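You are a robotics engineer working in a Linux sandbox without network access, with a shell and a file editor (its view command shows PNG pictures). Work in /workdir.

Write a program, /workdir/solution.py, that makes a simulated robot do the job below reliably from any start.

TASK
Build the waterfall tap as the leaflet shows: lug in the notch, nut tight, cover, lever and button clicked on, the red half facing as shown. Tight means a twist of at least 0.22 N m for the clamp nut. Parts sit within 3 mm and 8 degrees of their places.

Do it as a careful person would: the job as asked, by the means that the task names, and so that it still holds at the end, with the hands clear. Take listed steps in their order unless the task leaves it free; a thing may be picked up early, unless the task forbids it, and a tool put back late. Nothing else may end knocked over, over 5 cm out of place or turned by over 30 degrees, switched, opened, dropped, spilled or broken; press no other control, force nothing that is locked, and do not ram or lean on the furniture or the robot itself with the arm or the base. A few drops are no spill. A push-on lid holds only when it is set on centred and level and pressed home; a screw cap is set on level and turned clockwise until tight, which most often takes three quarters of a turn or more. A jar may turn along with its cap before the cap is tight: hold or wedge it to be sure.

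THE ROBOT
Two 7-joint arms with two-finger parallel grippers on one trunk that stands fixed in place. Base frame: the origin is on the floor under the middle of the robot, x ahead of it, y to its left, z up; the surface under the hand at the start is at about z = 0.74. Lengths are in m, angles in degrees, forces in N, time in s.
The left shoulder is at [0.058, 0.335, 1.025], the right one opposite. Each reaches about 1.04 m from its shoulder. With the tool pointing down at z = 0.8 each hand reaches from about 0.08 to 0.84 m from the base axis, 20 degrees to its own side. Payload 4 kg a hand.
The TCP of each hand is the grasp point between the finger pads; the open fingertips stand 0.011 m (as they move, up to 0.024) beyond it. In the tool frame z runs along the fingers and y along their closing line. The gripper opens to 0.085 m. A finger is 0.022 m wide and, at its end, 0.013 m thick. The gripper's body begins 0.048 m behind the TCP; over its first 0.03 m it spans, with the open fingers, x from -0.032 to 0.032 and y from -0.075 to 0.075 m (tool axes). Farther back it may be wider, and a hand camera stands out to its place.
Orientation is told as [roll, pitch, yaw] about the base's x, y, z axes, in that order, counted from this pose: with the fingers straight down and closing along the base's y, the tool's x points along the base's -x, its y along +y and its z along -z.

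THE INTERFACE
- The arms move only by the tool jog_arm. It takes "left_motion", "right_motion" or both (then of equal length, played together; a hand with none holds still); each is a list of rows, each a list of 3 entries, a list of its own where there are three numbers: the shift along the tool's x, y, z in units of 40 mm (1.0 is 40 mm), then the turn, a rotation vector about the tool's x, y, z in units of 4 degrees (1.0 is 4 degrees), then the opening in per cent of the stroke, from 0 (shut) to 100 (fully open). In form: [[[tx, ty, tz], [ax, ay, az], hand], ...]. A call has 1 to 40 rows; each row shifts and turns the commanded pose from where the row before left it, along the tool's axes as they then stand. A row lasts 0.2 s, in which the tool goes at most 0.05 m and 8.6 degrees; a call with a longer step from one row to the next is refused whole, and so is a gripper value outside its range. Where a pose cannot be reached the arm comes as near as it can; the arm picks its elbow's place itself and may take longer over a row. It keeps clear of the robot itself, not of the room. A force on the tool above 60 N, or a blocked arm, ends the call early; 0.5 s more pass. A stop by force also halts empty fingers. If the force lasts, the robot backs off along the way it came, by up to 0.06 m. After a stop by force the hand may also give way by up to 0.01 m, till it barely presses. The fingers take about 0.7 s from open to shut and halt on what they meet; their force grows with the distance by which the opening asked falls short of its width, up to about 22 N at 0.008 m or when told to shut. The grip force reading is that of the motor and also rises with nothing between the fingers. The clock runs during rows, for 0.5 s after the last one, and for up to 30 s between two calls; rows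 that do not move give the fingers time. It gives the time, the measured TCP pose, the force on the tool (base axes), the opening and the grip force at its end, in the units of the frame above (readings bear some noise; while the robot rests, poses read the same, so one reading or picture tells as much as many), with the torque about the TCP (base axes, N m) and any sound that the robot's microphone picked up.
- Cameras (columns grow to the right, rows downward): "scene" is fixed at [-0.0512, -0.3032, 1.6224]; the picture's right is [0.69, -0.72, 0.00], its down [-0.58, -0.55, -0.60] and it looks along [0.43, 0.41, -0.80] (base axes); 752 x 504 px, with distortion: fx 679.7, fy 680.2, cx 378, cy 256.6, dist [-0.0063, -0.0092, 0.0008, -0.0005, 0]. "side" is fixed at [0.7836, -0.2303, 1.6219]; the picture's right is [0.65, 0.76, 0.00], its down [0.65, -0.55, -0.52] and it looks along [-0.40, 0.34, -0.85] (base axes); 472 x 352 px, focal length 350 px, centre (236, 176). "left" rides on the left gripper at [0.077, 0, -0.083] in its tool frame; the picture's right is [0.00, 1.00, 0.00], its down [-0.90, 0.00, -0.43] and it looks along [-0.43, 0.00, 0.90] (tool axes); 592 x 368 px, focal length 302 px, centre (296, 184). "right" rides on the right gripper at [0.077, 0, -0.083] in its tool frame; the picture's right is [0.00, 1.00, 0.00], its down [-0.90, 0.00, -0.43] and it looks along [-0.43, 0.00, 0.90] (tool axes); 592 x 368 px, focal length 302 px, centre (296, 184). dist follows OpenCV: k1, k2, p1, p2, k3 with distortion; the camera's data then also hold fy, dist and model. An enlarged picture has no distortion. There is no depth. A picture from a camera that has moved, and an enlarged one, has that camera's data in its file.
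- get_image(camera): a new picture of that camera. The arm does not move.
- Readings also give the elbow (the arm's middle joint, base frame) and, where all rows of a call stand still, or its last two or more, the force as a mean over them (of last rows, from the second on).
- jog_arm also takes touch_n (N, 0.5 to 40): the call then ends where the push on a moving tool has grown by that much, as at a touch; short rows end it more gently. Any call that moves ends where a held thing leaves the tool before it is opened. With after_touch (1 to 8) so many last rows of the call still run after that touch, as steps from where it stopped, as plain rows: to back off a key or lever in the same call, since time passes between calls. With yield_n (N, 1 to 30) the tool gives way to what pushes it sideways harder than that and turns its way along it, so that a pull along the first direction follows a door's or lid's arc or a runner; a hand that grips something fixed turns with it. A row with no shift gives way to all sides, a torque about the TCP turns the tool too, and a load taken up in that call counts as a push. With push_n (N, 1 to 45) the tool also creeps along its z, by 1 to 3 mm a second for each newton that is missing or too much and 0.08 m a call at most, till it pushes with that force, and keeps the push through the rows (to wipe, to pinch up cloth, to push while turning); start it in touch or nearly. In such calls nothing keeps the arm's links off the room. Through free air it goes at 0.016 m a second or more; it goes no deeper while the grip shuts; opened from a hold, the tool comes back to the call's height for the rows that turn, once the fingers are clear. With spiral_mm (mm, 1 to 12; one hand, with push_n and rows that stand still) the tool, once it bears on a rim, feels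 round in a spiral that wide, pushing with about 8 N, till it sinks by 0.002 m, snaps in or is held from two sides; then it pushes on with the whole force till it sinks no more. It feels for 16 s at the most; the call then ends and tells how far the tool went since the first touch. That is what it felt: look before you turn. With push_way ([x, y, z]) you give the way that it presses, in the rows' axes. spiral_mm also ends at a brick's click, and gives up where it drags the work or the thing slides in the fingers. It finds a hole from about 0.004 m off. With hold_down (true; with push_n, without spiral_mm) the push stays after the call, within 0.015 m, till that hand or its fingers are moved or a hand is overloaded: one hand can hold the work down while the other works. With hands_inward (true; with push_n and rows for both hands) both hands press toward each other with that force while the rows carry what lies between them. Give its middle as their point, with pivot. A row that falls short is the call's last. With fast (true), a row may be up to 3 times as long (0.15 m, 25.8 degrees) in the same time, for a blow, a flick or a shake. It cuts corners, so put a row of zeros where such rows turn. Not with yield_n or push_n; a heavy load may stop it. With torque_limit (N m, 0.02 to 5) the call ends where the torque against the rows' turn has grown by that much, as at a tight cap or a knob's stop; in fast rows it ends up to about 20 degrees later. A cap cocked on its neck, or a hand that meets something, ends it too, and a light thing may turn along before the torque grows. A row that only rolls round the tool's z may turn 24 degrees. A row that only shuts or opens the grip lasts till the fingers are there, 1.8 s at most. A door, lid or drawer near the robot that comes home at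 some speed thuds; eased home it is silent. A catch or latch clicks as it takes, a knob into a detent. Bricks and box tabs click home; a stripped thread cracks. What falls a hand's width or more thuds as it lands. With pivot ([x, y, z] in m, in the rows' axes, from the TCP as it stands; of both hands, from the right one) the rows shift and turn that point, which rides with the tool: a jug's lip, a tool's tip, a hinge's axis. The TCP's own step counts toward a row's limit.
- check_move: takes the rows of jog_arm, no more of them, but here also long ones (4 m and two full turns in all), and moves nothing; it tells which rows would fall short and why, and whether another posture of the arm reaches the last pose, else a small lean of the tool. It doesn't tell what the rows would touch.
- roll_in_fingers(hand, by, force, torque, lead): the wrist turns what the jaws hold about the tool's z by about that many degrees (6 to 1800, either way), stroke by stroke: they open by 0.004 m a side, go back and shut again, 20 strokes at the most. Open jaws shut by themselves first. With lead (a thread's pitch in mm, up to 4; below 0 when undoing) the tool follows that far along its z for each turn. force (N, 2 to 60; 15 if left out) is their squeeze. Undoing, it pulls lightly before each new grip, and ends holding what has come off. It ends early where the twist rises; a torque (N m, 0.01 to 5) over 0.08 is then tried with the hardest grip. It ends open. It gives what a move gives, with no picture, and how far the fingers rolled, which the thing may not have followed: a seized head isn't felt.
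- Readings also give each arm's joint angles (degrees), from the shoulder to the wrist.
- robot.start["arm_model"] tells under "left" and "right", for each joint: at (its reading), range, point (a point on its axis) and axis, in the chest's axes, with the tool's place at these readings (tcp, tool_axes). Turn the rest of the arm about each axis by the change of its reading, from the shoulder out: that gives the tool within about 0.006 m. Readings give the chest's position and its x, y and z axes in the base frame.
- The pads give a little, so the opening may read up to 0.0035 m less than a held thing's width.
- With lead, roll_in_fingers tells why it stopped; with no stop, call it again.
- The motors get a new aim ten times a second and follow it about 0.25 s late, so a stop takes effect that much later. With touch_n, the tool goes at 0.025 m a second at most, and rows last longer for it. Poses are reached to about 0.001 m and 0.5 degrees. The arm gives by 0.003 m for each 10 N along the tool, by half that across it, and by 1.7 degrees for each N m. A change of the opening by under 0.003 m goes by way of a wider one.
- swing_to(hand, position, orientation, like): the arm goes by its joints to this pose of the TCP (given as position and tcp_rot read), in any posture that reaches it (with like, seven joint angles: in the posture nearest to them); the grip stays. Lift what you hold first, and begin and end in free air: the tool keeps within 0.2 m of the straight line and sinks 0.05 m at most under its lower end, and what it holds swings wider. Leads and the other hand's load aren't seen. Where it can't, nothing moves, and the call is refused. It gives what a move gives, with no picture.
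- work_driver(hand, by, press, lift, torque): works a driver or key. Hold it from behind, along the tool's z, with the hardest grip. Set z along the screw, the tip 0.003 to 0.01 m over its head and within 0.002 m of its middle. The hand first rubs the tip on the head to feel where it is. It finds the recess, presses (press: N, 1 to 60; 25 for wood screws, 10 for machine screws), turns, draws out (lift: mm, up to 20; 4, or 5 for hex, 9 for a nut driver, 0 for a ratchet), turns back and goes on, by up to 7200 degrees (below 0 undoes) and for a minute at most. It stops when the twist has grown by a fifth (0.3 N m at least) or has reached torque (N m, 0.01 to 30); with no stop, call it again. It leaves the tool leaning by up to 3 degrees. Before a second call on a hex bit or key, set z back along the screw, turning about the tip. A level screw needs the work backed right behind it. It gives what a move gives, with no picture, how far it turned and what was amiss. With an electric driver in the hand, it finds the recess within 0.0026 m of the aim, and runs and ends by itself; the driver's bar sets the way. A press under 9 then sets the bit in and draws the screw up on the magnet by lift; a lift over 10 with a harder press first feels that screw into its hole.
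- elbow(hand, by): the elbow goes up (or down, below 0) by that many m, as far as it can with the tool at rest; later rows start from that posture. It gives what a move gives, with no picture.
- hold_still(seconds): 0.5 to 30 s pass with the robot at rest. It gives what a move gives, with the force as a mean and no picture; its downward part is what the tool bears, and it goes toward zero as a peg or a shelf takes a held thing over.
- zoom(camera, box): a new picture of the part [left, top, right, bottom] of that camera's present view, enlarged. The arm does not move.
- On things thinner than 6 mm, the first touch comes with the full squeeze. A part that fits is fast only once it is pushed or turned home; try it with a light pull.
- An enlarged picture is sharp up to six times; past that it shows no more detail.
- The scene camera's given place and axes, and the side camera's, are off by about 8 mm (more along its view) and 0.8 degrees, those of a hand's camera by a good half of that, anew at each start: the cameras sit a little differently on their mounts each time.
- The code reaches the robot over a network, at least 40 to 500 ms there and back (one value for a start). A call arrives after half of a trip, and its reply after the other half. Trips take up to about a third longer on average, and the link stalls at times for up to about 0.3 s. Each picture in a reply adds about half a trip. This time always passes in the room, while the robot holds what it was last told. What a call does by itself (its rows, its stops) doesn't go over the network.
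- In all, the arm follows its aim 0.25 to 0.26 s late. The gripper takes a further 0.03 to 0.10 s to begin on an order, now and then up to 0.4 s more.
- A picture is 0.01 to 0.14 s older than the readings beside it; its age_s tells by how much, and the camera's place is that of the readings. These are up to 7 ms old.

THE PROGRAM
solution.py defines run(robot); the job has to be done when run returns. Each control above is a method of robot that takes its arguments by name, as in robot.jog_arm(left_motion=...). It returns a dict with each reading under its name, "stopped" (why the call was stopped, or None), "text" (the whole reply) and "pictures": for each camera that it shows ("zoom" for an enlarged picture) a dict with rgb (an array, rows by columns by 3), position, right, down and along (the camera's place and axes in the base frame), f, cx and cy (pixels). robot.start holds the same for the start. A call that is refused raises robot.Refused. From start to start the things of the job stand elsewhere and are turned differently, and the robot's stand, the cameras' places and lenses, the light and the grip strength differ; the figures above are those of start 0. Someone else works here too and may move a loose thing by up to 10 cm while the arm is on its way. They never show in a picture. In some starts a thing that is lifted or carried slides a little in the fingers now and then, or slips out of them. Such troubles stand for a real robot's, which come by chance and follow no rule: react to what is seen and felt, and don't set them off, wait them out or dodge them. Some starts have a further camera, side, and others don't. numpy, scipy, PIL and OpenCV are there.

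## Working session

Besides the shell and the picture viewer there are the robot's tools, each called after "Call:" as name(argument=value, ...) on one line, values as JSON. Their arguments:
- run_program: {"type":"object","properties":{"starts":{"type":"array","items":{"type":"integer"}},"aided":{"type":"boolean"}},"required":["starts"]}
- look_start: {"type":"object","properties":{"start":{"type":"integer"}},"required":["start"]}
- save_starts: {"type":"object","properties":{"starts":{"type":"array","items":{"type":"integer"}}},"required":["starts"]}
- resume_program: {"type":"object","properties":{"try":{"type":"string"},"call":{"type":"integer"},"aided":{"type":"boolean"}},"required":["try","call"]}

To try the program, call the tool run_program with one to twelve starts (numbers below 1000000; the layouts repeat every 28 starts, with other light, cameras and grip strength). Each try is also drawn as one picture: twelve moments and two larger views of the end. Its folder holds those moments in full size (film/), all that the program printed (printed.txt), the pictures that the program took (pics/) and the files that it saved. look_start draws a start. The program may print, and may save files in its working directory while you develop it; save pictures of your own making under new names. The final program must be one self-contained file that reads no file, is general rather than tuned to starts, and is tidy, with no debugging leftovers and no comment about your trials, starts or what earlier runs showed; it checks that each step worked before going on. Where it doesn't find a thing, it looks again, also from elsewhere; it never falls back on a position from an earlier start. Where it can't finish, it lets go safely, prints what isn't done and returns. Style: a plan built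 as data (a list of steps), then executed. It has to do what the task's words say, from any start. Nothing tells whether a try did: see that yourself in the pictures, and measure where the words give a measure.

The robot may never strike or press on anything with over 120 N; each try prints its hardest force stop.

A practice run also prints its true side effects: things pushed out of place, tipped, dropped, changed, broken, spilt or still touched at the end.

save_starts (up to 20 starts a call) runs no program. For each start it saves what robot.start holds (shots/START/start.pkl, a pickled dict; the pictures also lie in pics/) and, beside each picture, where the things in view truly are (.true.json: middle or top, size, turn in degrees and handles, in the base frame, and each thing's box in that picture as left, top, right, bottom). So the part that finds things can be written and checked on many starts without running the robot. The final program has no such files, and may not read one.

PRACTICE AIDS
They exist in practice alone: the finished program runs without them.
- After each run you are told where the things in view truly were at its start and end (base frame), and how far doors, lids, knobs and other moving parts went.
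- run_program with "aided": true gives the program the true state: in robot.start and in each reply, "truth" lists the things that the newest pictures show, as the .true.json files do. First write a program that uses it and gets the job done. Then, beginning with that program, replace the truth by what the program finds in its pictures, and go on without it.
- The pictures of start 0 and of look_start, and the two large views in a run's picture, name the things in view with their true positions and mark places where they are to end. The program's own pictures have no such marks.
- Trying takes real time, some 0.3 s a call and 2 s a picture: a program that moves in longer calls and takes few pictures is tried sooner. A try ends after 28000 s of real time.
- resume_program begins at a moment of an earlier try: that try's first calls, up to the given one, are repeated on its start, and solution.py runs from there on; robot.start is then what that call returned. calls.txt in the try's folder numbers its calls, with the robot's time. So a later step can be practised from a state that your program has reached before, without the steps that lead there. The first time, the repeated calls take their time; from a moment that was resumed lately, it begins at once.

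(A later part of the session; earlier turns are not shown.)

```bash
cd /workdir; sed -n 1,330p src/e_task.py
```

```text
# ---------------------------------------------------------------- the job

class Job:
    """The robot at the table, and what it knows: `things` holds every thing where it was last seen."""

    def __init__(self, robot):
        self.robot = robot
        self.arms = [Arm(robot, side) for side in ('left', 'right')]
        self.things, self.rests = {}, {}
        self.parked, self.handled, self.clicked, self.fitted = set(), set(), set(), set()
        self.views, self.load = [], None

    @property
    def tap(self):
        return self.things['tap'].pose

    def others(self, name=None):
        return [body for key, body in self.things.items() if key != name]

    def go(self, arm, goal):
        """Takes a hand, and what it holds, over the things on the table to a pose."""
        loaded = self.load is not None and self.load.arm is arm
        points = hand_skin(STROKE / 4)
        if loaded:
            points = np.vstack([points, Body(self.load.rest.solids, self.load.held).skin(8)])
        hang = max(-(points @ tool[2, :3]).min() for tool in (arm.aim, goal, STRAIGHT_DOWN))
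        arm.travel(goal, hang + 22 + max(body.skin(10)[:, 2].max() for body in self.others('leaflet')), loaded)

    # Keeping the arms apart

    def partner(self, arm):
        return self.arms[arm is self.arms[0]]

    def parking(self, arm):
        at = np.array([260, min(self.tap[1, 3], 0) + 310 * arm.outward, 300])
        return tool_pose(at, arm.nearest_yaw(at, yaw_and_lean(arm.aim)[0]))

    def park(self, arm):
        if arm not in self.parked:
            arm.travel(self.parking(arm), 260)
            self.parked.add(arm)

    def clear_hands(self):
        for arm in sorted(self.arms, key=lambda arm: arm.tool[2, 3]):
            self.park(arm)

    def use(self, arm):
        """Gets the other arm out of this one's way."""
        self.park(self.partner(arm))
        self.parked.discard(arm)
        return arm

    def effort(self, arm, way):
        """What it costs the arm to pass through these poses while the other one is parked."""
        strain = arm.strain(way[0])
        if strain == np.inf:
            return strain
        partner = self.partner(arm)
        return max([strain, *map(arm.strain, way[1:])]) + arm.nearness(way[-1], partner.bones(self.parking(partner)))

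    # Finding things

    def survey(self, rows):
        """Pictures straight down with both hands; a row gives x, the middle y, the hands' distance from it and height."""
        tag('survey')  #DBG
        self.parked.clear()
        views = []
        for x, y, spread, height in rows:
            for arm in sorted(self.arms, key=lambda arm: arm.outward * (arm.tool[1, 3] - y)):
                at = np.array([x, y + spread * arm.outward, 0])
                arm.travel(sighting(at, height, 180, 25.5, -22 * Y), 230)
                views.append(arm.look())
        return views

    def survey_round_tap(self, offset=0.0):
        x, y = self.tap[:2, 3]
        return self.survey([(x + 80 + offset, y, 170 + 2 * offset, 390), (x - 90 + offset, y, 170 + 2 * offset, 350)])

    def find_tap(self):
        for row in ((490, 0, 160, 460), (600, 0, 200, 440), (400, 0, 200, 440)):
            self.views = self.survey([row])
            score, place = max((Chart([view], (525, 0), (275, 300), 135, 3.0).search(Body(TAP, pose()), range(150, 211, 6))[0]
                                for view in self.views), key=lambda found: found[0])
            note('tap', score, place)  #DBG
            if score > 0.17:
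                self.things['tap'] = Body(TAP, place)
                self.views += self.survey_round_tap()
                return
        raise Setback('the tap is not in sight')

    def calibrate(self):
        """Measures the tap's place and both cameras' errors together, from six sides with each hand."""
        tag('cal')  #DBG
        target, views = carry(self.tap, (-5, 0, 35)), []
        for arm in self.arms:
            side = unit((self.use(arm).shoulder - target) * [1, 1, 0])
            for distance, twist, slant, toward, aside in CALIBRATION_VIEWS:
                lean = toward * np.cross(Z, side) + aside * arm.outward * side
                arm.travel(arm.viewpoint(target, distance, twist * arm.outward, slant, lean), 190)
                views.append(arm.look(target, 85))

        def model(values):
            self.arms[0].mount[:], self.arms[1].mount[:] = values[4:10], values[10:]
            return pose(values[:3]) @ self.tap @ pose(turn=values[3] * Z)

        tap = Body(TAP, fit(views, TAP, model, [20, 20, 1, 5] + 2 * [8, 8, 8, 1, 1, 1], slack=16, spacing=1.2))
        note('cal', np.array([likeness([view], tap) for view in views]), tap.pose, self.arms[0].mount, self.arms[1].mount)  #DBG
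        if likeness(views, tap) < 0.6:
            raise Setback('the pictures of the tap disagree')
        self.things['tap'] = tap
        self.arms[0].leftmost = self.tap[1, 3] + ROOM_TO_THE_LEFT

    def chart(self, views, middle, span, margin, cell, screens=()):
        return Chart(views, middle, span, margin, cell, [Body(TAP[5:], self.tap), *screens])

    def find_leaflet(self):
        chart = self.chart(self.views, carry(self.tap, (-210, 0, 0)), (140, 220), 220, 3.0)
        (score, foot), = chart.search(Body(LEAFLET_FOOT, pose()), np.arange(-30, 31, 1.5))
        note('leaflet', score, foot)  #DBG
        if score < 0.1:
            self.views = self.survey_round_tap(30)
            raise Setback('the leaflet is not in sight')
        self.things['leaflet'] = Body(LEAFLET, foot @ pose(turn=LEAFLET_LEAN * Y))

    def table_chart(self, views, *shown):
        """A chart of the table, without the things whose places are known, bar those to be shown."""
        known = [body for name, body in self.things.items() if name not in shown]
        return self.chart(views, self.tap[:3, 3] + 40 * X, (220, 500), 80, 2.0, known)

    def vacant(self, chart, name, floor):
        """The chart's cells at which a thing may rest on this floor: the table, or the tap's plate."""
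        cells = np.dstack([chart.grid, np.full(chart.grid.shape[:2], floor + 12.0)])
        free = np.min([body.distance(cells) for body in self.others(name)], axis=0) > 4
        behind = carry(inverse(self.things['leaflet'].pose), cells)
        free &= (behind[..., 0] < 0) | (np.abs(behind[..., 1]) > 225)
        return free & (Body(TAP[:1], self.tap).distance(cells - (floor + 5) * Z) < 0) if floor else free

    def look_round(self, body, others):
        """Two close views of a body, from different sides that leave it in plain sight."""
        middle, radius = body.ball()
        clutter, choices = Clutter(others), []
        for arm in self.arms:
            tools = [arm.viewpoint(middle, 260, twist, 18) for twist in range(-140, 141, 20)]
            choices.append((np.array([self.effort(arm, [tool]) + 0.08 * (arm in self.parked) for tool in tools]), tools, arm))
        costs, tools, arm = min(choices, key=lambda choice: np.sort(choice[0])[:8].mean())
        hand = hand_skin(self.use(arm).opening)
        costs += [6 * clutter.hidden(body.skin(6), tool) + 12 - clutter.room(tool, hand) for tool in tools]
        views = []
        for _ in range(2 if np.isfinite(costs).any() else 0):
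            best = tools[np.argmin(costs + [abs(arm.twist(tool) - arm.twist(arm.aim)) / 300 for tool in tools])]
            self.go(arm, best)
            views.append(arm.look(middle, radius + 16))
            costs += [3 * ramp(angle_between(tool[:3, 0], best[:3, 0]), 130, 0) for tool in tools]
        return views

    def measure(self, name, rest, views, place, slack):
        """How far the likeness of a thing that rests near this place passes its match, and the thing as seen."""
        others, middle = self.others(name), (place @ inverse(rest.pose))[:3, 3]
        if name == 'rod' and not rest.tilt:
            model, spreads = lambda v: place @ pose([*v[:2], 0]) @ about(15 * Z, [*v[2:], 0]), (0.3, 0.3, 3, 3)
        else:
            model, spreads = lambda v: pose([*v[:2], 0]) @ about(middle, v[2] * Z) @ place, (3, 3, 8 if len(rest.yaws) > 1 else 0.01)
        body = Body(rest.solids, fit(views, rest.solids, model, spreads, others, slack, spacing=1.0))
        score = likeness(views, body, others)
        show_measure(name, views, body, others, score)  #DBG
        overlap = max(-other.distance(body.skin(3)).min() for other in others)
        return score - rest.match - ramp(overlap, 2.5, 5), body

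    def identify(self, name, rests, guess, floor=0.0):
        """Looks closely at a body's place and tells whether the thing lies there in any of these rests."""
        views = self.look_round(guess, self.others(name))
        if not views:
            return False
        middle, span = (guess.ball()[0], 24) if rests[-1].tilt else (guess.pose[:3, 3], 12)
        chart, found = self.chart(views, middle, span, 80, 0.8), []
        for rest in rests:
            (_, place), = chart.search(Body(rest.solids, raised(rest.pose, floor)), rest.yaws)
            found.append((*self.measure(name, rest, views, place, 2.0), rest))
        margin, body, rest = max(found, key=lambda entry: entry[0])
        if margin > 0:
            self.things[name], self.rests[name] = body, rest
            if name == 'stand':
                self.see_rod(views)
        return margin > 0

    def see_rod(self, views):
        rest = RESTS['rod'][0]
        margin, body = self.measure('rod', rest, views, self.things['stand'].pose @ ROD_IN_STAND, 5.0)
        if margin > 0:
            self.things['rod'], self.rests['rod'] = body, rest

    def locate(self, name, chart, rests, floor=0.0):
        """Looks closely at the likeliest places of a thing on the chart till one of them holds it."""
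        tag('find ' + name)  #DBG
        vacant, tried = self.vacant(chart, name, floor), []
        guesses = [(score, Body(rest.solids, place)) for rest in rests
                   for score, place in chart.search(Body(rest.solids, raised(rest.pose, floor)), rest.yaws, vacant, count=3)]
        for _, guess in sorted(guesses, key=lambda entry: -entry[0]):
            middle = guess.ball()[0][:2]
            if len(tried) < 3 and all(np.linalg.norm(middle - other) > 20 for other in tried):
                tried.append(middle)
                if self.identify(name, rests, guess, floor):
                    return True
        return False

    def find(self, name):
        """Seeks a thing in new pictures of the whole table, however it may lie, and then on its seat."""
        for offset in (0, 40, -30):
            views, rests = self.survey_round_tap(offset), RESTS[name]
            if name == 'rod':
                rests = rests[1:]
                self.locate('stand', self.table_chart(views, 'stand'), RESTS['stand'])
            if (name in self.things or self.locate(name, self.table_chart(views), rests)
                    or self.locate(name, self.table_chart(views, 'tap'), rests, PLATE_HEIGHT)):
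                return
            if name in self.handled:
                self.check_seat(name)
                if name in self.things:
                    return
        raise Setback(f'the {name} is not in sight')

    def find_parts(self):
        chart = self.table_chart(self.views, 'tap')
        for name, rests in RESTS.items():
            if name not in self.things and (name == 'rod' or not self.locate(name, chart, rests[:1])):
                self.find(name)

    # Planning moves

    def seats_on_tap(self, name):
        """The part's seat; the rod may also be let go early, where the hand can't follow it down."""
        seat = SEATS[name]
        return [seat._replace(poses=[raised(self.tap @ place, short) for place in seat.poses], entry=seat.entry - short, short=short)
                for short in (ROD_RELEASES if name == 'rod' else [0.0])]

    def seated(self, name, sunk=0.0):
        return Body(RESTS[name][0].solids, raised(self.tap @ SEATS[name].poses[0], -sunk))

    def seats_on_table(self, name, rest):
        """Poses in this rest at the clearest places on the table, those near the part first."""
        spots = carry(self.tap, [(x, y, 0) for x in (-40, 0, 40) for y in (-270, -220, -170, -120, 120, 170, 220, 270)]) * [1, 1, 0]
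        clearance = np.min([body.distance(spots + 10 * Z) for body in self.others(name)], axis=0)
        costs = np.linalg.norm(spots - self.things[name].pose[:3, 3], axis=1) / 6 - np.minimum(clearance, 110)
        return [Seat([pose(spot, yaw * Z) @ rest.pose for spot in pair for yaw in range(0, 360, 30)], 16.0)
                for pair in spots[np.argsort(costs)[:6]].reshape(-1, 2, 3)]

    def lift(self, name, place):
        """How far a part must rise from this place before it is free."""
        sunk = place[2, 2] > 0.9 and (name == 'rod' or place[2, 3] > 2 * PLATE_HEIGHT)
        return SEATS[name].entry + 4.0 if sunk else 16.0

    def plan_move(self, name, rest, place, seats, arms):
        """The best arm and grasp with which to take a part from a place, or from the air if that is None,
        to the first of these seats that can be reached; None if there is none."""
        clutter, known = Clutter(self.others(name)), {}

        def costs_at(tool, lift, opening, watched):
            """The cost for each arm of a visit to this pose."""
            key = opening, *np.round(tool[:3], 2).flat
            if key not in known:
                way = way_out(tool, lift)
                upright = angle_between(tool[:3, 2], -Z) < MOST_LEAN + 3
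                costs = np.array([self.effort(arm, way) if upright else np.inf for arm in arms])
                if costs.min() < np.inf:
                    costs += clutter.crowding(tool, lift, hand_skin(opening))
                if costs.min() < np.inf and watched:
                    costs += 6 * clutter.hidden(thinned(Body(rest.solids, place).skin(4), 40), way[-1])
                known[key] = costs
            return known[key]

        options = sorted(((cost + rank + (FINGER_PLAYS[0] - play) / 4, hold, hold.width + play, grasp)
                          for rank, hold in enumerate(rest.holds) for cost, grasp in grasps(hold, rest.tilt)
                          for play in FINGER_PLAYS), key=lambda option: option[0])
        best = Move(np.inf, *[None] * 6)
        for seat, (cost, hold, opening, grasp) in product(seats, options):
            if best.arm and (seat is not best.seat or cost + 2.5 > best.cost):
                break
            picks = [pose(turn=spin * Z) @ grasp for spin in hold.spins]
            for pick in picks:
                taking = cost + (np.ones(len(arms)) if place is None else costs_at(place @ pick, self.lift(name, place), opening, True))
                for goal in seat.poses if taking.min() + 1 < best.cost else ():
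                    put = goal @ (pick if seat.keyed else picks[0])
                    totals = taking + costs_at(put, seat.entry, opening, False)
                    if totals.min() < best.cost:
                        best = Move(totals.min(), arms[totals.argmin()], hold, opening, pick, put @ inverse(pick), seat)
        show_move(name, place, best)  #DBG
        return best if best.arm else None

    def plan_handover(self, name, rest, seats):
        """The best way for one hand to pick a part up and for the other to take it on to a seat in this rest:
        both hands' moves and the part's pose as they meet; None if there is none."""
        place, plans = self.things[name].pose, []
        spot = np.array([self.tap[0, 3], min(self.tap[1, 3], 0) - 90, 300])
        for giver in self.arms:
            give = self.plan_move(name, self.rests[name], place, [Seat([place], 16.0, keyed=True)], [giver])
            for hold in rest.holds if give else ():
                first = self.plan_move(name, rest._replace(holds=[hold]), None, seats, [self.partner(giver)])
                for spin in hold.spins if first else ():
                    turn = pose(turn=(spin - hold.spins[0]) * Z)
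                    take = first._replace(pick=turn @ first.pick, goal=first.goal @ inverse(turn))
                    room = room_between(give, take)
                    if room > 1:
                        cost = give.cost + take.cost + 3 * ramp(room, 6, 1)
                        plans += [(cost + effort, give, take, meeting) for effort, meeting in meetings(give, take, spot) if effort < np.inf]
        show_handover(name, plans)  #DBG
        return min(plans, key=lambda plan: plan[0])[1:] if plans else None

    # Moving parts

    def pick_up(self, name, move):
        tag('pick ' + name)  #DBG
        arm, rest, lift = self.use(move.arm), self.rests[name], self.lift(name, self.things[name].pose)
        arm.opening = move.opening
        self.go(arm, way_out(self.things[name].pose @ move.pick, lift)[-1])
        expected = self.things.pop(name)
        margin, body = self.measure(name, rest, self.watch([arm], expected), expected.pose, 4.0)
        if margin < -0.05:
            raise Setback(f'the {name} is no longer where it was')
        at, lifted, _ = way_out(body.pose @ move.pick, lift)
        arm.move(lifted, stride=5.0, touch_n=GUARD_FORCE)
        arm.settle(at, finger_reach(move.hold.width) * Z)
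        self.grip(name, rest, move, body.pose, body.pose)
        _, lifted, hover = way_out(arm.aim, lift)
        arm.move(lifted, stride=4.0)
        arm.move(hover, stride=15.0)

    def grip(self, name, rest, move, place, home):
        move.arm.set_opening(0)
```

```bash
cd /workdir; sed -n 330,610p src/e_task.py
```

```text
        move.arm.set_opening(0)
        if abs(move.arm.gap + 1 - move.hold.width) > 4:
            raise Setback(f'the fingers missed the {name}')
        self.load = Load(name, rest, move, place, home)
        self.handled.add(name)

    def hand_over(self, name, rest, give, take, meeting):
        self.pick_up(name, give)
        tag('hand over ' + name)  #DBG
        giver, taker = give.arm, take.arm
        giver.travel(self.load.tool_for(meeting), meeting[2, 3], loaded=True)
        place = self.load.place
        self.parked.discard(taker)
        taker.opening = take.opening
        taker.travel(place @ take.pick @ pose(-HOVER * Z), meeting[2, 3], loaded=True)
        show_meeting(self, taker, giver)  #DBG
        taker.settle(place @ take.pick, finger_reach(take.hold.width) * Z)
        self.grip(name, rest, take, place, self.things['stand'].pose @ ROD_IN_STAND if name == 'rod' else take.goal)
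        show_meeting(self, taker, giver)  #DBG
        giver.set_opening(give.opening)
        giver.move(giver.aim @ pose(-HOVER * Z), stride=8.0)
        self.park(giver)

    def take(self, name, rest, seats):
        """Takes a part up so that it can go to one of these seats in this rest; tells whether there was a way."""
        if abs(rest.tilt - self.rests[name].tilt) < 90:
            plan = self.plan_move(name, rest, self.things[name].pose, seats, self.arms)
            if plan:
                self.pick_up(name, plan)
        else:
            plan = self.plan_handover(name, rest, seats)
            if plan:
                self.hand_over(name, rest, *plan)
        return bool(plan)

    def set_down(self, goal, entry):
        """Carries the load to a pose at which it rests, and lets it go there."""
        load = self.load
        tag('set down ' + load.name)  #DBG
        self.go(self.use(load.arm), load.tool_for(goal, entry + 20))
        load.arm.settle(load.tool_for(goal, entry), load.held[:3, 3])
        load.arm.lower(entry + 4, 3.0, stride=1.5)
        self.let_go(entry)

    def let_go(self, lift):
        move, self.load = self.load.move, None
        move.arm.set_opening(move.opening)
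        move.arm.move(*way_out(move.arm.aim, lift)[1:], stride=10.0)

    def relay(self, name):
        """Moves a part to a clear place on the table, and stands it up if it has fallen over."""
        for rest in (RESTS[name][0], self.rests[name]):
            if (rest.tilt or name != 'rod') and self.take(name, rest, self.seats_on_table(name, rest)):
                move = self.load.move
                self.set_down(move.goal, move.seat.entry)
                if not self.identify(name, RESTS[name][name == 'rod':], Body(rest.solids, move.goal)):
                    self.find(name)
                return
        raise Setback(f'no grasp reaches the {name}')

    def post_witness(self):
        """Brings the free hand's camera to where it sees the load from the side; gives the arms that see it.
        The shiny rod shows well only against the dark plate."""
        holder, body = self.load.arm, self.load.body
        arm, middle = self.partner(holder), body.ball()[0]
        hand, bones, holding = hand_skin(arm.opening), holder.bones(holder.tool), Body(hand_solids(holder.gap), holder.tool)
        clutter, skin = Clutter(self.others() + [holding]), thinned(body.skin(4), 60)
        if self.load.name == 'rod':
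            skin = carry(body.pose, np.outer(np.arange(-12, 22, 3), Z))

        def cost(tool):
            effort = arm.strain(tool) + arm.nearness(tool, bones)
            if effort == np.inf or clutter.room(tool, hand) < 12 or holding.distance(carry(tool, hand)).min() < 40:
                return np.inf
            eye = carry(tool, CAMERA_PLACE)
            sight = unit(middle - eye)
            effort += 4 * clutter.hidden(skin, tool) + abs(sight @ holder.tool[:3, 0]) + 2 * abs(sight[2])
            if self.load.name == 'rod':
                backdrop = eye + (skin - eye) * (eye[2] - PLATE_HEIGHT / 2) / (eye[2] - skin[:, 2:])
                effort += 8 * (Body(TAP[:1], self.tap).distance(backdrop) > 0).mean()
            return effort

        tools = [sighting(middle, distance, side + 180, 22, lean * np.cross(Z, heading(side)))
                 for side in arm.outward * np.arange(60, 151, 15) for lean in (12, 20, 30) for distance in (380, 450)]
        tools += [about(carry(tool, CAMERA_PLACE), -20 * Y) @ tool for tool in tools]
        costs = [cost(tool) for tool in tools]
        note('  witness', min(costs), np.argmin(costs), tools[np.argmin(costs)][:3, 3])  #DBG
        if min(costs) < np.inf:
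            self.parked.discard(arm)
            with suppress(Setback):
                arm.travel(tools[np.argmin(costs)], 260)
                return [holder, arm]
        return [holder]

    @staticmethod
    def watch(arms, body):
        middle, radius = body.ball()
        return [arm.look(middle, radius + 10) for arm in arms]

    def track_load(self, watchers):
        arm = self.load.arm
        self.load.track(self.watch(watchers, self.load.body), self.others() + [Body(hand_solids(arm.gap)[:11], arm.tool)])

    def insert(self):
        """Carries the load over its seat and feels it home; gives the arms that see it there."""
        load = self.load
        arm, goal, seat = load.arm, load.move.goal, load.move.seat
        tag('insert ' + load.name)  #DBG
        self.go(arm, load.tool_for(goal, seat.entry + 15))
        watchers = self.post_witness()
        arm.clicked = False
        play = seat.entry - 5 if load.name == 'rod' else 3.5 if seat.clicks else 2.5

        def is_home():
            self.track_load(watchers)
            miss = carry(load.place, seat.entry * Z) - carry(goal, seat.entry * Z)
            show_insert(load, miss)  #DBG
            return miss[2] < play and np.linalg.norm(miss[:2]) < 5.5

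        for _ in range(3):
            for _ in range(2 if load.name == 'rod' else 1):
                self.track_load(watchers)
                arm.settle(load.tool_for(goal, seat.entry + 3), load.held[:3, 3])
            for feel in range(1 if load.name == 'rod' else 3):
                if feel:
                    arm.jog([arm.aim] * 3, push_n=8, spiral_mm=3, push_way=(-arm.aim[2, :3]).tolist())
                arm.lower(load.place[2, 3] - goal[2, 3] + (0 if seat.short else 4), 4.0)
                if seat.clicks and arm.clicked or is_home() and (not seat.clicks or self.press_home(arm)):
                    return watchers
            arm.move(raised(arm.aim, goal[2, 3] + seat.entry + 12 - load.place[2, 3]), stride=4.0)
        raise Setback(f'the {load.name} does not go in')

    @staticmethod
    def press_home(arm):
        """Presses on the load till it has clicked, and tells whether it has."""
        for force in (8.0, 14.0):
            arm.lower(10, force, stride=1.0)
            if arm.clicked:
                break
        return arm.clicked

    def inspect(self, name, home, views):
        """Seeks a part on or over its seat in these views, and notes it as fitted if it is home."""
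        rest, seat, others = RESTS[name][0], SEATS[name], self.others(name)
        places = [raised(home.pose, by) for by in np.r_[0:seat.entry + 3:0.5, -0.5:-3:-0.5]]
        start = places[scan(views, rest.solids, places, others).argmax()]
        spreads = (0.5, 0.5, 1, *[3 if name == 'rod' else 0.3] * 2, 3 if seat.keyed else 0.01)
        body = Body(rest.solids, fit(views, rest.solids, lambda v: start @ pose(v[:3], v[3:]), spreads, others, 1.5, 1.0))
        show_seated(name, views, body, others, home.pose)  #DBG
        if likeness(views, body, others) > rest.match:
            if name in self.clicked if seat.clicks else body.pose[2, 3] < home.pose[2, 3] + 3:
                self.fitted.add(name)
            self.things[name], self.rests[name] = home if name in self.fitted else body, rest

    def check_seat(self, name, watchers=(), sunk=0.0):
        """Tells whether a part is home, as these arms see it or else from two other sides."""
        tag('seated ' + name)  #DBG
        home = self.seated(name, sunk)
        self.fitted.discard(name)
        if watchers:
            self.inspect(name, home, self.watch(watchers, home))
        if name not in self.fitted:
            self.inspect(name, home, self.look_round(home, self.others(name)))
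        return name in self.fitted

    def make_room(self, name, later):
        """Moves a later part aside if no hand could take it once this one is fitted."""
        if later not in self.things:
            self.find(later)
        now, self.things = self.things, {**self.things, name: self.seated(name)}
        move = self.plan_move(later, self.rests[later], now[later].pose, self.seats_on_tap(later), self.arms)
        self.things = now
        if not move:
            self.relay(later)

    def fetch(self, name):
        """Gets a part into a hand that can fit it. What has fallen over is first stood up on the table, bar the rod."""
        for _ in range(RELAYS):
            if (name == 'rod' or not self.rests[name].tilt) and self.take(name, RESTS[name][0], self.seats_on_tap(name)):
                return
            self.relay(name)
        raise Setback(f'no grasp takes the {name} to its seat')

    def fit_part(self, name):
        if self.load is None and name not in self.things:
            self.find(name)
        if name in self.fitted:
            return
        if self.load is None:
            self.fetch(name)
        watchers, move = self.insert(), self.load.move
        if move.arm.clicked:
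            self.clicked.add(name)
        self.let_go(move.seat.entry)
        if not self.check_seat(name, watchers):
            raise Setback(f'the {name} is not on its seat')

    def tighten_nut(self):
        tag('tighten')  #DBG
        nut, hold = self.things['nut'], RESTS['nut'][0].holds[0]
        at = carry(nut.pose, (hold.band[0] + finger_reach(hold.width)) * Z)
        arm = self.use(min(self.arms, key=lambda a: np.linalg.norm(a.shoulder - at) + 40 * (a in self.parked)))
        tool = tool_pose(at, arm.easy_yaw(tool_pose(at, 0)))
        arm.opening = hold.width + FINGER_PLAYS[0]
        self.go(arm, raised(tool, 30))
        arm.settle(tool, 20 * Z)
        for _ in range(4):
            arm.read(self.robot.roll_in_fingers(hand=arm.side, by=1800, force=22, torque=NUT_TORQUE, lead=1.5))
            print(arm.reply['text'][:100].split('\n')[0], arm.reply['stopped'], arm.tool[:3, 3] - at)  #DBG
            tight = 'rose to the torque' in arm.reply['text']
            if tight:
                break
        arm.aim, arm.opening = arm.tool, arm.gap
        arm.move(raised(arm.aim, 70), stride=15.0)
        if not self.check_seat('nut', [arm], NUT_TRAVEL) or not tight:
            raise Setback('the nut is not tight')

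    def recover(self, giving_up):
        """Brings the hands back to a state from which a step can begin. A part is put back, but the rod,
        for which that is as hard as fitting it, stays in the hand for the next attempt."""
        tag('recover')  #DBG
        load = self.load
        if load and load.arm.gap < load.move.hold.width - 4:
            self.load = None
        for arm in self.arms:
            if arm not in self.parked and not (self.load and arm is load.arm):
                with suppress(Setback):
                    arm.set_opening(max(arm.gap + FINGER_PLAYS[1], 20))
                    arm.move(*way_out(arm.aim, 16 if arm.tool[2, 3] < 230 else 0)[1:], stride=10.0)
        if self.load and (giving_up or load.name != 'rod' or load.rest.tilt):
            with suppress(Setback):
                self.set_down(load.home, self.lift(load.name, load.home))


CALIBRATION_VIEWS = [(270, -125, 17, 0, 0), (300, -60, 20, 22, 12), (390, 0, 14, 0, 0), (290, 60, 28, 0, -16), (260, 125, 17, 0, 0),
                     (400, 130, 22, 10, 24)]

Step = namedtuple('Step', 'title action arguments', defaults=[()])
PLAN = [
    Step('find the tap', Job.find_tap),
    Step('measure the tap and the cameras', Job.calibrate),
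    Step('find the leaflet', Job.find_leaflet),
    Step('find the parts', Job.find_parts),
    Step('set the comb into the spout', Job.fit_part, ['comb']),
    Step('set the cartridge in, lug in the notch', Job.fit_part, ['cartridge']),
    Step('set the nut on', Job.fit_part, ['nut']),
    Step('tighten the nut', Job.tighten_nut),
    Step('click the cover on', Job.fit_part, ['cover']),
    Step('keep the button within reach', Job.make_room, ['lever', 'button']),
    Step('click the lever on', Job.fit_part, ['lever']),
    Step('click the button in, red half to the left', Job.fit_part, ['button']),
    Step('set the rod into its guide', Job.fit_part, ['rod']),
    Step('take the hands clear', Job.clear_hands),
]
ATTEMPTS = 5
RELAYS = 4
ROOM_TO_THE_LEFT = 450.0


def perform(job, step):
    """Does one step, trying again after a setback, and tells whether it worked."""
    for attempt in range(1, ATTEMPTS + 1):
        try:
            step.action(job, *step.arguments)
            return True
        except (Setback, job.robot.Refused) as setback:
            print(f'Could not {step.title}: {setback}')
            job.recover(giving_up=attempt == ATTEMPTS)
            if 'not in sight' in str(setback) or 'no grasp' in str(setback): break  #DBG
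    return False


def run(robot):
    job = Job(robot)
    DBG['job'] = job  #DBG
    for number, step in enumerate(PLAN):
        if not perform(job, step):
            with suppress(Setback):
                job.clear_hands()
            print('Not done:', '; '.join(left.title for left in PLAN[number:]))
            return
```

```bash
cd /workdir; cat src/y_debug.py; cat dev/b.sh; cat dev/build.py; cat dev/h_drop2.py; cat dev/replay.py
```

```text
import pickle, time
DBG = dict(log=[], tag='', truth={}, elbow=[], t0=time.time(), verbose=False, n=0)
SHORT = {'flow comb': 'comb', 'tap cartridge': 'cartridge', 'pop-up rod': 'rod', 'clamp nut': 'nut', 'dome cover': 'cover',
         'mixer lever': 'lever', 'red and blue index button': 'button', 'rod stand': 'stand', 'leaflet': 'leaflet'}
def note_truth(reply):
    for t in reply.get('truth') or []:
        if t['name'] in SHORT: DBG['truth'][SHORT[t['name']]] = dict(t, time=DBG.get('time',0))
def trace(arm, reply):
    note_truth(reply)
    DBG['time'] = reply['time_s']
    DBG['elbow'].append((reply['time_s'], arm.side, reply[arm.side + '_elbow'], reply[arm.side + '_joint angles'], arm.tool[:3, 3].round(), round(arm.twist(arm.tool))))
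    known = ('time_s', 'left_', 'right_', 'chest', 'left joints', 'right joints', 'stopped in', 'picture', 'truth', 'zoom')
    extra = ' | '.join(x for x in reply.get('text', '').split('\n') if x and not x.startswith(known))
    if DBG['verbose'] or reply.get('stopped') or 'heard' in extra or 'leant' in extra:
        if not reply.get('pictures'):
            print(f"    [{reply['time_s']:.0f}] {DBG['tag']} {arm.side[0]} {arm.tool[:3,3].round(1)} F{arm.force} gap {arm.gap:.1f} | {(reply.get('stopped') or '').split('; the commanded')[0].replace('the force on the tool changed by as much as was asked', 'touch').replace('stopped in ', '')} | {extra[:300]}")
def record(arm, reply):
    (name, pic), = reply['pictures'].items(); note_truth(reply)
    DBG['log'].append(dict(tag=DBG['tag'], side=arm.side, name=name, pic={k: v for k, v in pic.items() if k != 'rgb'}, png=cv2.imencode('.png', pic['rgb'])[1],
                           tool=arm.tool.copy(), gap=arm.gap, mount=arm.mount.copy(), truth=reply.get('truth'), time=DBG['time']))
def tag(text): DBG['tag'] = text
def dump(**extra):
    pickle.dump(dict(log=DBG['log'], elbow=DBG['elbow'], **extra), open('log.pkl', 'wb'))
    e = [x for x in DBG['elbow'] if x[1] == 'left']
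    print('sim', DBG['time'], 'real', round(time.time() - DBG['t0']), 'pictures', len(DBG['log']), 'calls', len(DBG['elbow']), 'max left elbow y', max(x[2][1] for x in e), 'swings', DBG.get('swings'), 'turn', np.round(max(DBG.get('turns', [0])), 1))
def truth_of(name):
    t = DBG['truth'][name]; c = to_mm(t['centre']); yaw = t['yaw'] - 90
    back = {'lever': 22, 'cartridge': 1.5}.get(name, 0)
    return pose([*(c - back * heading(yaw))[:2], t['foot_top_z'][0] * 1000 - TABLE_HEIGHT], yaw * Z)
np.set_printoptions(precision=1, suppress=True, linewidth=200)
def fmt(a):
    if isinstance(a, np.ndarray) and a.shape == (4, 4): return f'{a[:3,3]}r{turn_of(a)}'
    if isinstance(a, np.ndarray): return np.array2string(a, precision=2)
    if isinstance(a, (float, np.floating)): return f'{a:.2f}'
    return str(a)
def note(*a): print(f"[{DBG.get('time',0):.0f}]", *map(fmt, a))
def versus(name, place):
    if name not in DBG['truth']: return ''
    t = DBG['truth'][name]; E = truth_of(name); e = (bearing(place[:3, 0]) - bearing(E[:3, 0]) + 180) % 360 - 180
    return f"err {place[:3,3]-E[:3,3]} yaw {e:.0f} tilt {t['tilt']}" + ('' if t['time'] == DBG['time'] else ' (stale)')
def keep(name, body, others, views):
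    for l in DBG['log'][-len(views):]: l.setdefault('bodies', []).append((name, body.pose.copy())); l['things'] = {k: b.pose for k, b in DBG['job'].things.items()}
def show_measure(name, views, body, others, score):
    keep(name, body, others, views); note(DBG['tag'], name, 'like', score, body.pose[:3, 3], versus(name, body.pose))
def show_load(load, views, place, others, start):
    body = Body(load.rest.solids, place); keep(load.name, body, others, views); arm = load.move.arm
    for l in DBG['log'][-len(views):]: l['prior'] = load.place; l['holder'] = (arm.tool.copy(), arm.gap); l['things'] = {k: b.pose for k, b in DBG['job'].things.items()}; l['band'] = load.move.hold.band
    d = inverse(arm.tool) @ place; ref = load.held
    true = carry(inverse(arm.tool), truth_of(load.name)[:3, 3]).round(1) if load.name in DBG['truth'] else ''
    note('  load', load.name, 'like', np.array([likeness([view], body, others) for view in views]), 'gap', round(arm.gap, 1), 'scan', start[[0, 1, 3]], 'shift', (d[:3, 3] - ref[:3, 3]).round(1), 'turn', turn_of(d @ inverse(ref)).round(1), 'true', true, versus(load.name, place))
def show_handover(name, plans):
    if not plans: return note('handover', name, None)
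    c, g, t, m = min(plans, key=lambda p: p[0])
    note('handover', name, len(plans), 'cost', c, 'giver', g.arm.side, 'room', room_between(g, t), 'postures', g.arm.posture(m @ g.pick).round(), t.arm.posture(m @ t.pick).round(), 'leans', [round(angle_between((m @ x.pick)[:3, 2], -Z)) for x in (g, t)])
def show_meeting(job, taker, giver):
    note('  meeting', 'taker', taker.joints, taker.force, taker.gap, taker.tool[:3, 3] - taker.aim[:3, 3], 'giver', giver.joints, giver.gap, versus(job.load.name, job.load.place)); job.watch([taker], job.load.body)
    keep(job.load.name, job.load.body, [], [0])
def show_move(name, place, move):
    if move.arm is None: return note('plan', name, None)
    t = (move.goal if place is None else place) @ move.pick; g = move.goal @ move.pick; a = move.arm
    note('plan', name, a.side, 'cost', move.cost, 'open', move.opening, 'leans', round(angle_between(t[:3, 2], -Z)), round(angle_between(g[:3, 2], -Z)), 'tcp', move.pick[:3, 3].round(1), 'twists', round(a.twist(t)), round(a.twist(g)), 'len', round(np.linalg.norm(a.to_wrist(t))), round(np.linalg.norm(a.to_wrist(g))))
def show_insert(load, miss):
    note('  insert', load.name, 'off', miss, 'click', load.move.arm.clicked)
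def show_seated(name, views, body, others, goal):
    keep(name, body, others, views)
    for l in DBG['log'][-len(views):]: l['prior'] = goal; l['things'] = {k: b.pose for k, b in DBG['job'].things.items()}
    note('  seated', name, 'like', np.array([likeness([v], body, others) for v in views]), 'fit', body.pose[:3, 3] - goal[:3, 3], turn_of(inverse(goal) @ body.pose), 'goal vs truth', versus(name, goal))
_run = run
def run(robot):
    import traceback
    try: _run(robot)
    except Exception as e:
        print(traceback.format_exc()); print('CRASH', repr(e)[:200])
    job = DBG['job']; dump(things={k: b.pose for k, b in job.things.items()}, mounts={a.side: a.mount for a in job.arms})

_print = print
def print(*a, **k):
    with open('trace.txt', 'a') as f: _print(*a, **k, file=f)
    if a and str(a[0]).startswith(('Could not', 'CRASH', 'sim', 'Not done')): _print(' '.join(map(str, a))[:150])
cd /workdir; python3 dev/build.py solution.py dbg src/a_shapes.py src/b_vision.py src/c_arm.py src/d_parts.py src/e_task.py $1 src/y_debug.py && python3 -c "import solution" && wc -l solution.py
import sys,glob,re
def build(parts,out,debug=False):
    s=''.join(open(p).read() for p in parts)
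    if not debug: s=''.join(l for l in s.splitlines(True) if '#DBG' not in l)
    open(out,'w').write(s)
if __name__=='__main__':
    out=sys.argv[1]; dbg=sys.argv[2]=='dbg'
    build(sys.argv[3:],out,dbg)


def true_centre(name):
    return to_mm(DBG['truth'][name]['centre'])
def drop(job, name):
    rng = np.random.default_rng(int(job.tap[0, 3] * 1000 + job.robot.start['left_position'][0] * 1e6) + len(job.handled))
    if name not in job.things: job.find(name)
    if job.rests[name].tilt: return
    rest = RESTS[name][0]
    seats = job.seats_on_table(name, rest)
    if not job.take(name, rest, seats): return print('Could not plan', name)
    load = job.load; arm = load.arm
    for _ in range(50):
        lean = rng.uniform(25, 45) * heading(rng.uniform(0, 360))
        tool = load.tool_for(load.move.goal, rng.uniform(90, 130)); tool = about(tool[:3, 3], lean) @ tool
        if arm.strain(tool) < 3 and Clutter(job.others(name)).room(tool, hand_skin(60)) >= 12 and carry(tool, -WRIST_BACK * Z)[1] < arm.leftmost - 100: break
    else: tool = load.tool_for(load.move.goal, 130)
    job.go(arm, tool); arm.set_opening(85); job.load = None
    job.recover(False)
def mend(job, name):
    note('MEND', name)
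    if name == 'rod': return job.fit_part(name)
    if name not in job.things: job.find(name)
    note('FOUND', name, job.rests[name].tilt, 'true', DBG['truth'][name]['tilt'])
    for _ in range(2):
        if job.rests[name].tilt: job.relay(name)
    note('MENDED', name, job.rests[name].tilt, 'true', DBG['truth'][name]['tilt'])
_perform = perform
def perform(job, step):
    ok = _perform(job, step)
    return ok or step.title.startswith(('drop', 'mend'))
PLAN = PLAN[:4] + [Step(t + n, f, [n]) for n in ('lever', 'cover', 'nut', 'comb', 'button', 'rod') for t, f in (('drop ', drop), ('mend ', mend))] + [PLAN[-1]]
exec(open('dev/plan1.py').read().split("if __name__")[0])
def rest_of(k,p):
    return min(RESTS[k],key=lambda r:np.abs(r.pose[2,:3]-p[2,:3]).sum())
def one(arg):
    r,name,t=arg.split(':'); D=pickle.load(open(f'runs/{r}/log.pkl','rb')); n=int(r.split('start')[1])%28
    l=[l for l in D['log'] if l['time']<=float(t)+1 and 'things' in l][-1]
    rb=R(); rb.start=pickle.load(open(f'shots/{n}/start.pkl','rb')); job=Job(rb); DBG['job']=job
    for k,p in l['things'].items():
        if k in RESTS: job.rests[k]=rest_of(k,p)
        job.things[k]=Body({'tap':TAP,'leaflet':LEAFLET}.get(k) or job.rests[k].solids,p)
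    job.arms[0].leftmost=job.tap[1,3]+ROOM_TO_THE_LEFT
    _,V,_=load(f'runs/{r}',None,D['mounts']) if 0 else (0,0,0)
    c=to_mm([x for x in l['truth'] if SHORT[x['name']]==name][0]['centre'])
    p=min((p for k,p in l['bodies'] if k==name and rest_of(k,p).tilt==90 and p[2,3]<12),key=lambda p:np.linalg.norm(Body(rest_of(name,p).solids,p).ball()[0]-c))
    rest=job.rests[name]=rest_of(name,p); b=job.things[name]=Body(rest.solids,p); L=[]
    globals()['note']=lambda *a:L.append(' '.join(map(fmt,a)))
    gaps={k:round(o.distance(b.skin(3)).min()) for k,o in job.things.items() if k!=name}
    job.plan_handover(name,RESTS[name][0],job.seats_on_tap(name) if name=='rod' else job.seats_on_table(name,RESTS[name][0]))
    return f"{arg} {(p[:2,3]-job.tap[:2,3]).round()} { {k:g for k,g in gaps.items() if g<70} } {L[-1][:60]}"
if __name__=='__main__':
    from multiprocessing import Pool
    for o in Pool(2).map(one,sys.argv[1:],1): print(o)
```

```bash
cd /workdir; cat src/a_shapes.py
```

```text
"""Builds the waterfall tap: comb, cartridge, nut, cover, lever, button and pop-up rod.

Things are found by fitting models of their shapes to the hand cameras' pictures.
Lengths are in mm and angles in degrees; z counts from the nominal table top.
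A pose is a 4 x 4 matrix.
"""
from collections import namedtuple
from contextlib import suppress
from functools import lru_cache
from itertools import product

import cv2
import numpy as np
from scipy.spatial import cKDTree
from scipy.spatial.transform import Rotation

TABLE_HEIGHT = 740.0
X, Y, Z = np.eye(3)


# ---------------------------------------------------------------- geometry

def unit(v):
    return v / (np.linalg.norm(v, axis=-1, keepdims=True) + 1e-12)


def pose(at=(0, 0, 0), turn=(0, 0, 0)):
    """The pose with this origin and this rotation vector."""
    matrix = np.eye(4)
    matrix[:3, :3] = Rotation.from_rotvec(np.asarray(turn, float), degrees=True).as_matrix()
    matrix[:3, 3] = at
    return matrix


def about(point, turn):
    """The turn by this rotation vector about a point."""
    return pose(point, turn) @ pose(np.negative(point))


def inverse(matrix):
    return np.linalg.inv(matrix)


def carry(matrix, points):
    return np.asarray(points, float) @ matrix[:3, :3].T + matrix[:3, 3]


def turn_of(matrix):
    return Rotation.from_matrix(matrix[:3, :3]).as_rotvec(degrees=True)


def bearing(v):
    return np.degrees(np.arctan2(v[1], v[0]))


def heading(angle):
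    return np.array([np.cos(np.radians(angle)), np.sin(np.radians(angle)), 0.0])


def angle_between(a, b):
    return np.degrees(np.arccos(np.clip(unit(a) @ unit(b), -1, 1)))


def steps_between(low, high, spacing):
    count = max(1, int(round((high - low) / spacing)))
    return low + (np.arange(count) + 0.5) * (high - low) / count


def at_height(xy, z):
    return np.column_stack([xy, np.broadcast_to(z, len(xy))])


# ---------------------------------------------------------------- shapes

class Solid:
    """An upright piece of a thing. `shows` names the edges that pictures show well:
    t(op), b(ottom) and s(ides); `trust` is their weight in a fine measurement.
    `tint` is its colour, where that is dependable."""

    def __init__(self, z, bevel=0.0, shows='tbs', trust=1.0, tint=None):
        self.low, self.high = z
        self.bevel, self.shows, self.trust, self.tint = bevel, shows, trust, tint

    def distance(self, points):
        """Signed distance of points from the solid, below zero inside."""
        across = self.distance_across(points[..., 0], points[..., 1])
        along = np.maximum(self.low - points[..., 2], points[..., 2] - self.high)
        return np.where((across > 0) & (along > 0), np.hypot(across, along), np.maximum(across, along))

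    def edges(self, eye, spacing):
        """Points on the edges and their directions, side by side in one array."""
        found = [np.zeros((0, 6))]
        for letter, z, inset in (('t', self.high, self.bevel), ('b', self.low, 0.0)):
            if letter in self.shows:
                xy, way = self.rim(inset, spacing)
                found.append(np.hstack([at_height(xy, z), at_height(way, 0)]))
        if 's' in self.shows:
            heights = steps_between(self.low, self.high - self.bevel, spacing)
            found.append(np.array([[*xy, z, 0, 0, 1] for xy in self.flanks(eye) for z in heights]))
        return np.vstack(found)

    def skin(self, spacing, inset=0.0):
        """Points all over the surface."""
        rim = self.rim(0.0, spacing)[0]
        grid = np.stack(np.meshgrid(*(steps_between(a, b, spacing)
                                      for a, b in zip(rim.min(0), rim.max(0)))), -1).reshape(-1, 2)
        face = grid[self.distance_across(*grid.T) < -inset]
        levels = np.linspace(self.low + inset, self.high - inset, int((self.high - self.low) / spacing) + 2)
        return np.vstack([at_height(face, self.high), at_height(face, self.low)]
                         + [at_height(rim, z) for z in levels])


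class Tube(Solid):
    def __init__(self, radius, z, bore=0.0, at=(0, 0), **looks):
        super().__init__(z, **looks)
        self.radius, self.bore, self.at = radius, bore, np.array(at, float)

    def distance_across(self, x, y):
        r = np.hypot(x - self.at[0], y - self.at[1])
        return np.maximum(r - self.radius, self.bore - r) if self.bore else r - self.radius

    def rim(self, inset, spacing):
        points, ways = [], []
        for r in filter(None, (self.radius - inset, self.bore)):
            angles = steps_between(0, 2 * np.pi, min(spacing / r, np.pi / 6))
            points.append(self.at + r * np.column_stack([np.cos(angles), np.sin(angles)]))
            ways.append(np.column_stack([-np.sin(angles), np.cos(angles)]))
        return np.vstack(points), np.vstack(ways)

    def flanks(self, eye):
        toward = eye[:2] - self.at
        spread = np.degrees(np.arccos(min(1.0, self.radius / (np.linalg.norm(toward) + 1e-9))))
        return [self.at + self.radius * heading(bearing(toward) + side)[:2] for side in (spread, -spread)]


class Prism(Solid):
    def __init__(self, corners, z, **looks):
        """The corners of a convex outline, counter-clockwise."""
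        super().__init__(z, **looks)
        self.corners = np.array(corners, float)
        sides = np.roll(self.corners, -1, axis=0) - self.corners
        self.lengths, self.ways = np.linalg.norm(sides, axis=1), unit(sides)
        self.normals = self.ways[:, ::-1] * [1, -1]

    def distance_across(self, x, y):
        return np.max([(x - c[0]) * n[0] + (y - c[1]) * n[1] for c, n in zip(self.corners, self.normals)], axis=0)

    def rim(self, inset, spacing):
        rows = np.array([[*(corner + s * way - inset * normal), *way]
                         for corner, way, normal, length in zip(self.corners, self.ways, self.normals, self.lengths)
                         if length > 1
                         for s in steps_between(inset, length - inset, spacing)])
        return rows[:, :2], rows[:, 2:]

    def flanks(self, eye):
        return self.corners


def box(x, y, z, **looks):
    (x0, x1), (y0, y1) = sorted(x), sorted(y)
    return Prism([(x0, y0), (x1, y0), (x1, y1), (x0, y1)], z, **looks)


def ring_of(radius, angles, at=(0, 0)):
    return [np.add(at, radius * heading(a)[:2]) for a in angles]


class Body(namedtuple('Body', 'solids pose')):
    """Solids at a pose."""

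    def distance(self, points):
        local = carry(inverse(self.pose), points)
        return np.min([solid.distance(local) for solid in self.solids], axis=0)

    def skin(self, spacing):
        return carry(self.pose, np.vstack([solid.skin(spacing) for solid in self.solids]))

    def ball(self):
        """The middle and the radius of a ball round the body."""
        skin = self.skin(4)
        middle = (skin.min(0) + skin.max(0)) / 2
        return middle, np.linalg.norm(skin - middle, axis=1).max()


# Every part has its origin in the middle of its foot, z up, and x where the spout points in the end.
PLATE_HEIGHT = 13.5
TAP = [
    box((-62, 48), (-62, 62), (0, PLATE_HEIGHT), bevel=0.5, shows='t', trust=0.02, tint='dark'),
    *(Prism(ring_of(4.7, range(0, 360, 60), (x, y)), (14, 17), shows='t', tint='pale')
      for x in (-50, 36) for y in (-50, 50)),
    Tube(25, (14, 104), bore=16, shows=''),
    Tube(19, (104, 116), bore=16.2, bevel=0.8, shows='t'),
    Tube(8.2, (14, 52.3), bore=4.4, at=(-42, 0), shows='t', trust=0.3),
    box((20, 123), (-19.6, 19.6), (57, 62), shows=''),
    *(box((20, 123), (16.3 * side, 19.6 * side), (62, 76), shows='') for side in (-1, 1)),
]
COMB = [
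    box((-6, 6), (-16, 16), (15, 27), bevel=0.4, tint='grey'),
    box((-6, 6), (-16, 16), (0, 15), shows='bs'),
]
CARTRIDGE = [
    Tube(15, (2, 41.4), bevel=0.2, tint='blue'),
    Tube(14, (0, 2), shows=''),
    Tube(10.5, (42, 57), tint='grey'),
    box((-4.5, 4.5), (-4.5, 4.5), (57, 69.8), shows='ts'),
    box((-3, 3), (-3, 3), (69.8, 71.3), shows='t'),
    box((14.5, 18.1), (-2.7, 2.7), (30, 40), shows='ts', tint='yellow'),
]
NUT = [
    Tube(22.3, (13, 16.1), bore=11, bevel=0.5, shows='t'),
    Tube(22.3, (0, 13), bore=19, shows='bs'),
]
COVER = [
    Tube(11.1, (23, 24.7), bore=10.9, shows='t'),
    Tube(23.4, (15, 18.6), shows='t', trust=0.2, tint='grey'),
    Tube(25, (0, 15), bore=22.6, shows='bs', trust=0.5),
]
LEVER = [
    Tube(22, (18, 24.1), bore=7, bevel=2, shows='t', tint='grey'),
    Tube(22, (0, 18), shows='s'),
    box((19, 65), (-11.5, 11.5), (17, 23.8), bevel=1.5, shows='t', tint='grey'),
]
BUTTON = [
    Prism(ring_of(8, range(180, 361, 30)), (14, 14.8), shows='', tint='red'),
    Prism(ring_of(8, range(0, 181, 30)), (14, 14.8), shows='', tint='blue'),
    box((-7.5, 7.5), (-0.01, 0.01), (14, 14.8), shows='t'),
    Tube(8.2, (13.5, 14.8), shows='t'),
    Tube(9.5, (6.5, 13.5), shows='bs', trust=0.3),
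    Tube(6.3, (0, 6.5), shows='bs', trust=0.3),
]
ROD = [
    Tube(5.4, (88, 92), shows='t'),
    Tube(7, (76, 88), shows='s'),
    Tube(5.4, (70, 76), shows='b'),
    Tube(3, (0, 70), shows='bs'),
]
STAND = [Tube(27, (0, 32), bore=4.4, bevel=0.8, tint='brown')]
LEAFLET_FOOT = [box((0, 14), (-210, 210), (0, 4), shows='t', tint='grey')]
LEAFLET = [box((0, 6), (-225, 225), (0, 315))]
LEAFLET_LEAN = 32.0

# A part that has fallen over shows other edges, and a round one may have rolled by any angle.
FALLEN_COMB = [
    box((-6, 6), (-16, 16), (13.5, 27), bevel=0.4, tint='grey'),
    *(box((-6, 6), (y - 0.9, y + 0.9), (0, 13.5), shows='bs') for y in np.linspace(-15.1, 15.1, 7)),
]
FALLEN_CARTRIDGE = [*CARTRIDGE[:3], Tube(5, (57, 71), shows='')]
FALLEN_NUT = [
    Tube(19, (13, 16.1), bore=11, shows='tb'),
    Tube(22.3, (0, 16.1), bore=19, shows='bs'),
]
FALLEN_COVER = [
    COVER[0],
    Tube(22.6, (17, 19), bore=18, shows='', tint='grey'),
    Tube(25, (0, 15), bore=22.6, shows='b', tint='grey'),
]
FALLEN_LEVER = [
    Tube(22, (0, 24.1), shows='b', tint='grey'),
    box((-4.8, 4.8), (-4.8, 4.8), (0, 1), shows='b'),
    box((19, 65), (-11.5, 11.5), (17, 23.8), shows='b', tint='grey'),
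]
FALLEN_BUTTON = [
    Tube(8.2, (13.5, 14.8), shows='t'),
    Tube(9.5, (6.5, 13.5), shows='bs'),
    Tube(6.6, (0, 6.5), shows='bs', tint='grey'),
]
FALLEN_ROD = [ROD[0], Tube(7, (76, 88), shows='s', tint='grey'), ROD[2], Tube(3, (0, 70), shows='bs', tint='grey')]


def finger_reach(gap):
    """How far the fingertips stand beyond the TCP at this opening."""
    return np.sqrt(57.2 ** 2 - (gap / 2 - 4.9) ** 2) - 32.7


def hand_solids(gap):
    """The gripper in its tool frame: the fingers and the palm, then the wrist, the camera and the arm's end."""
    tip, inner = finger_reach(gap), gap / 2
    fingers = [box((-half, half), (side * inner, side * (inner + thickness)), (tip - back, tip - front))
               for side in (-1, 1)
               for half, thickness, front, back in ((11, 8, 0, 38), (11, 14, 6, 38), (13, 22, 24, 45), (14, 32, 36, 58))]
    knuckles = [box((-20, 20), (side * max(inner - 3, 1), side * 75), (-78, min(tip - 52, -28))) for side in (-1, 1)]
    return fingers + knuckles + [box((-32, 32), (-48, 48), (-78, -48)),
                                 box((-60, 44), (-45, 45), (-130, -78)),
                                 box((44, 108), (-25, 25), (-125, -72)),
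                                 Tube(48, (-330, -130))]
```

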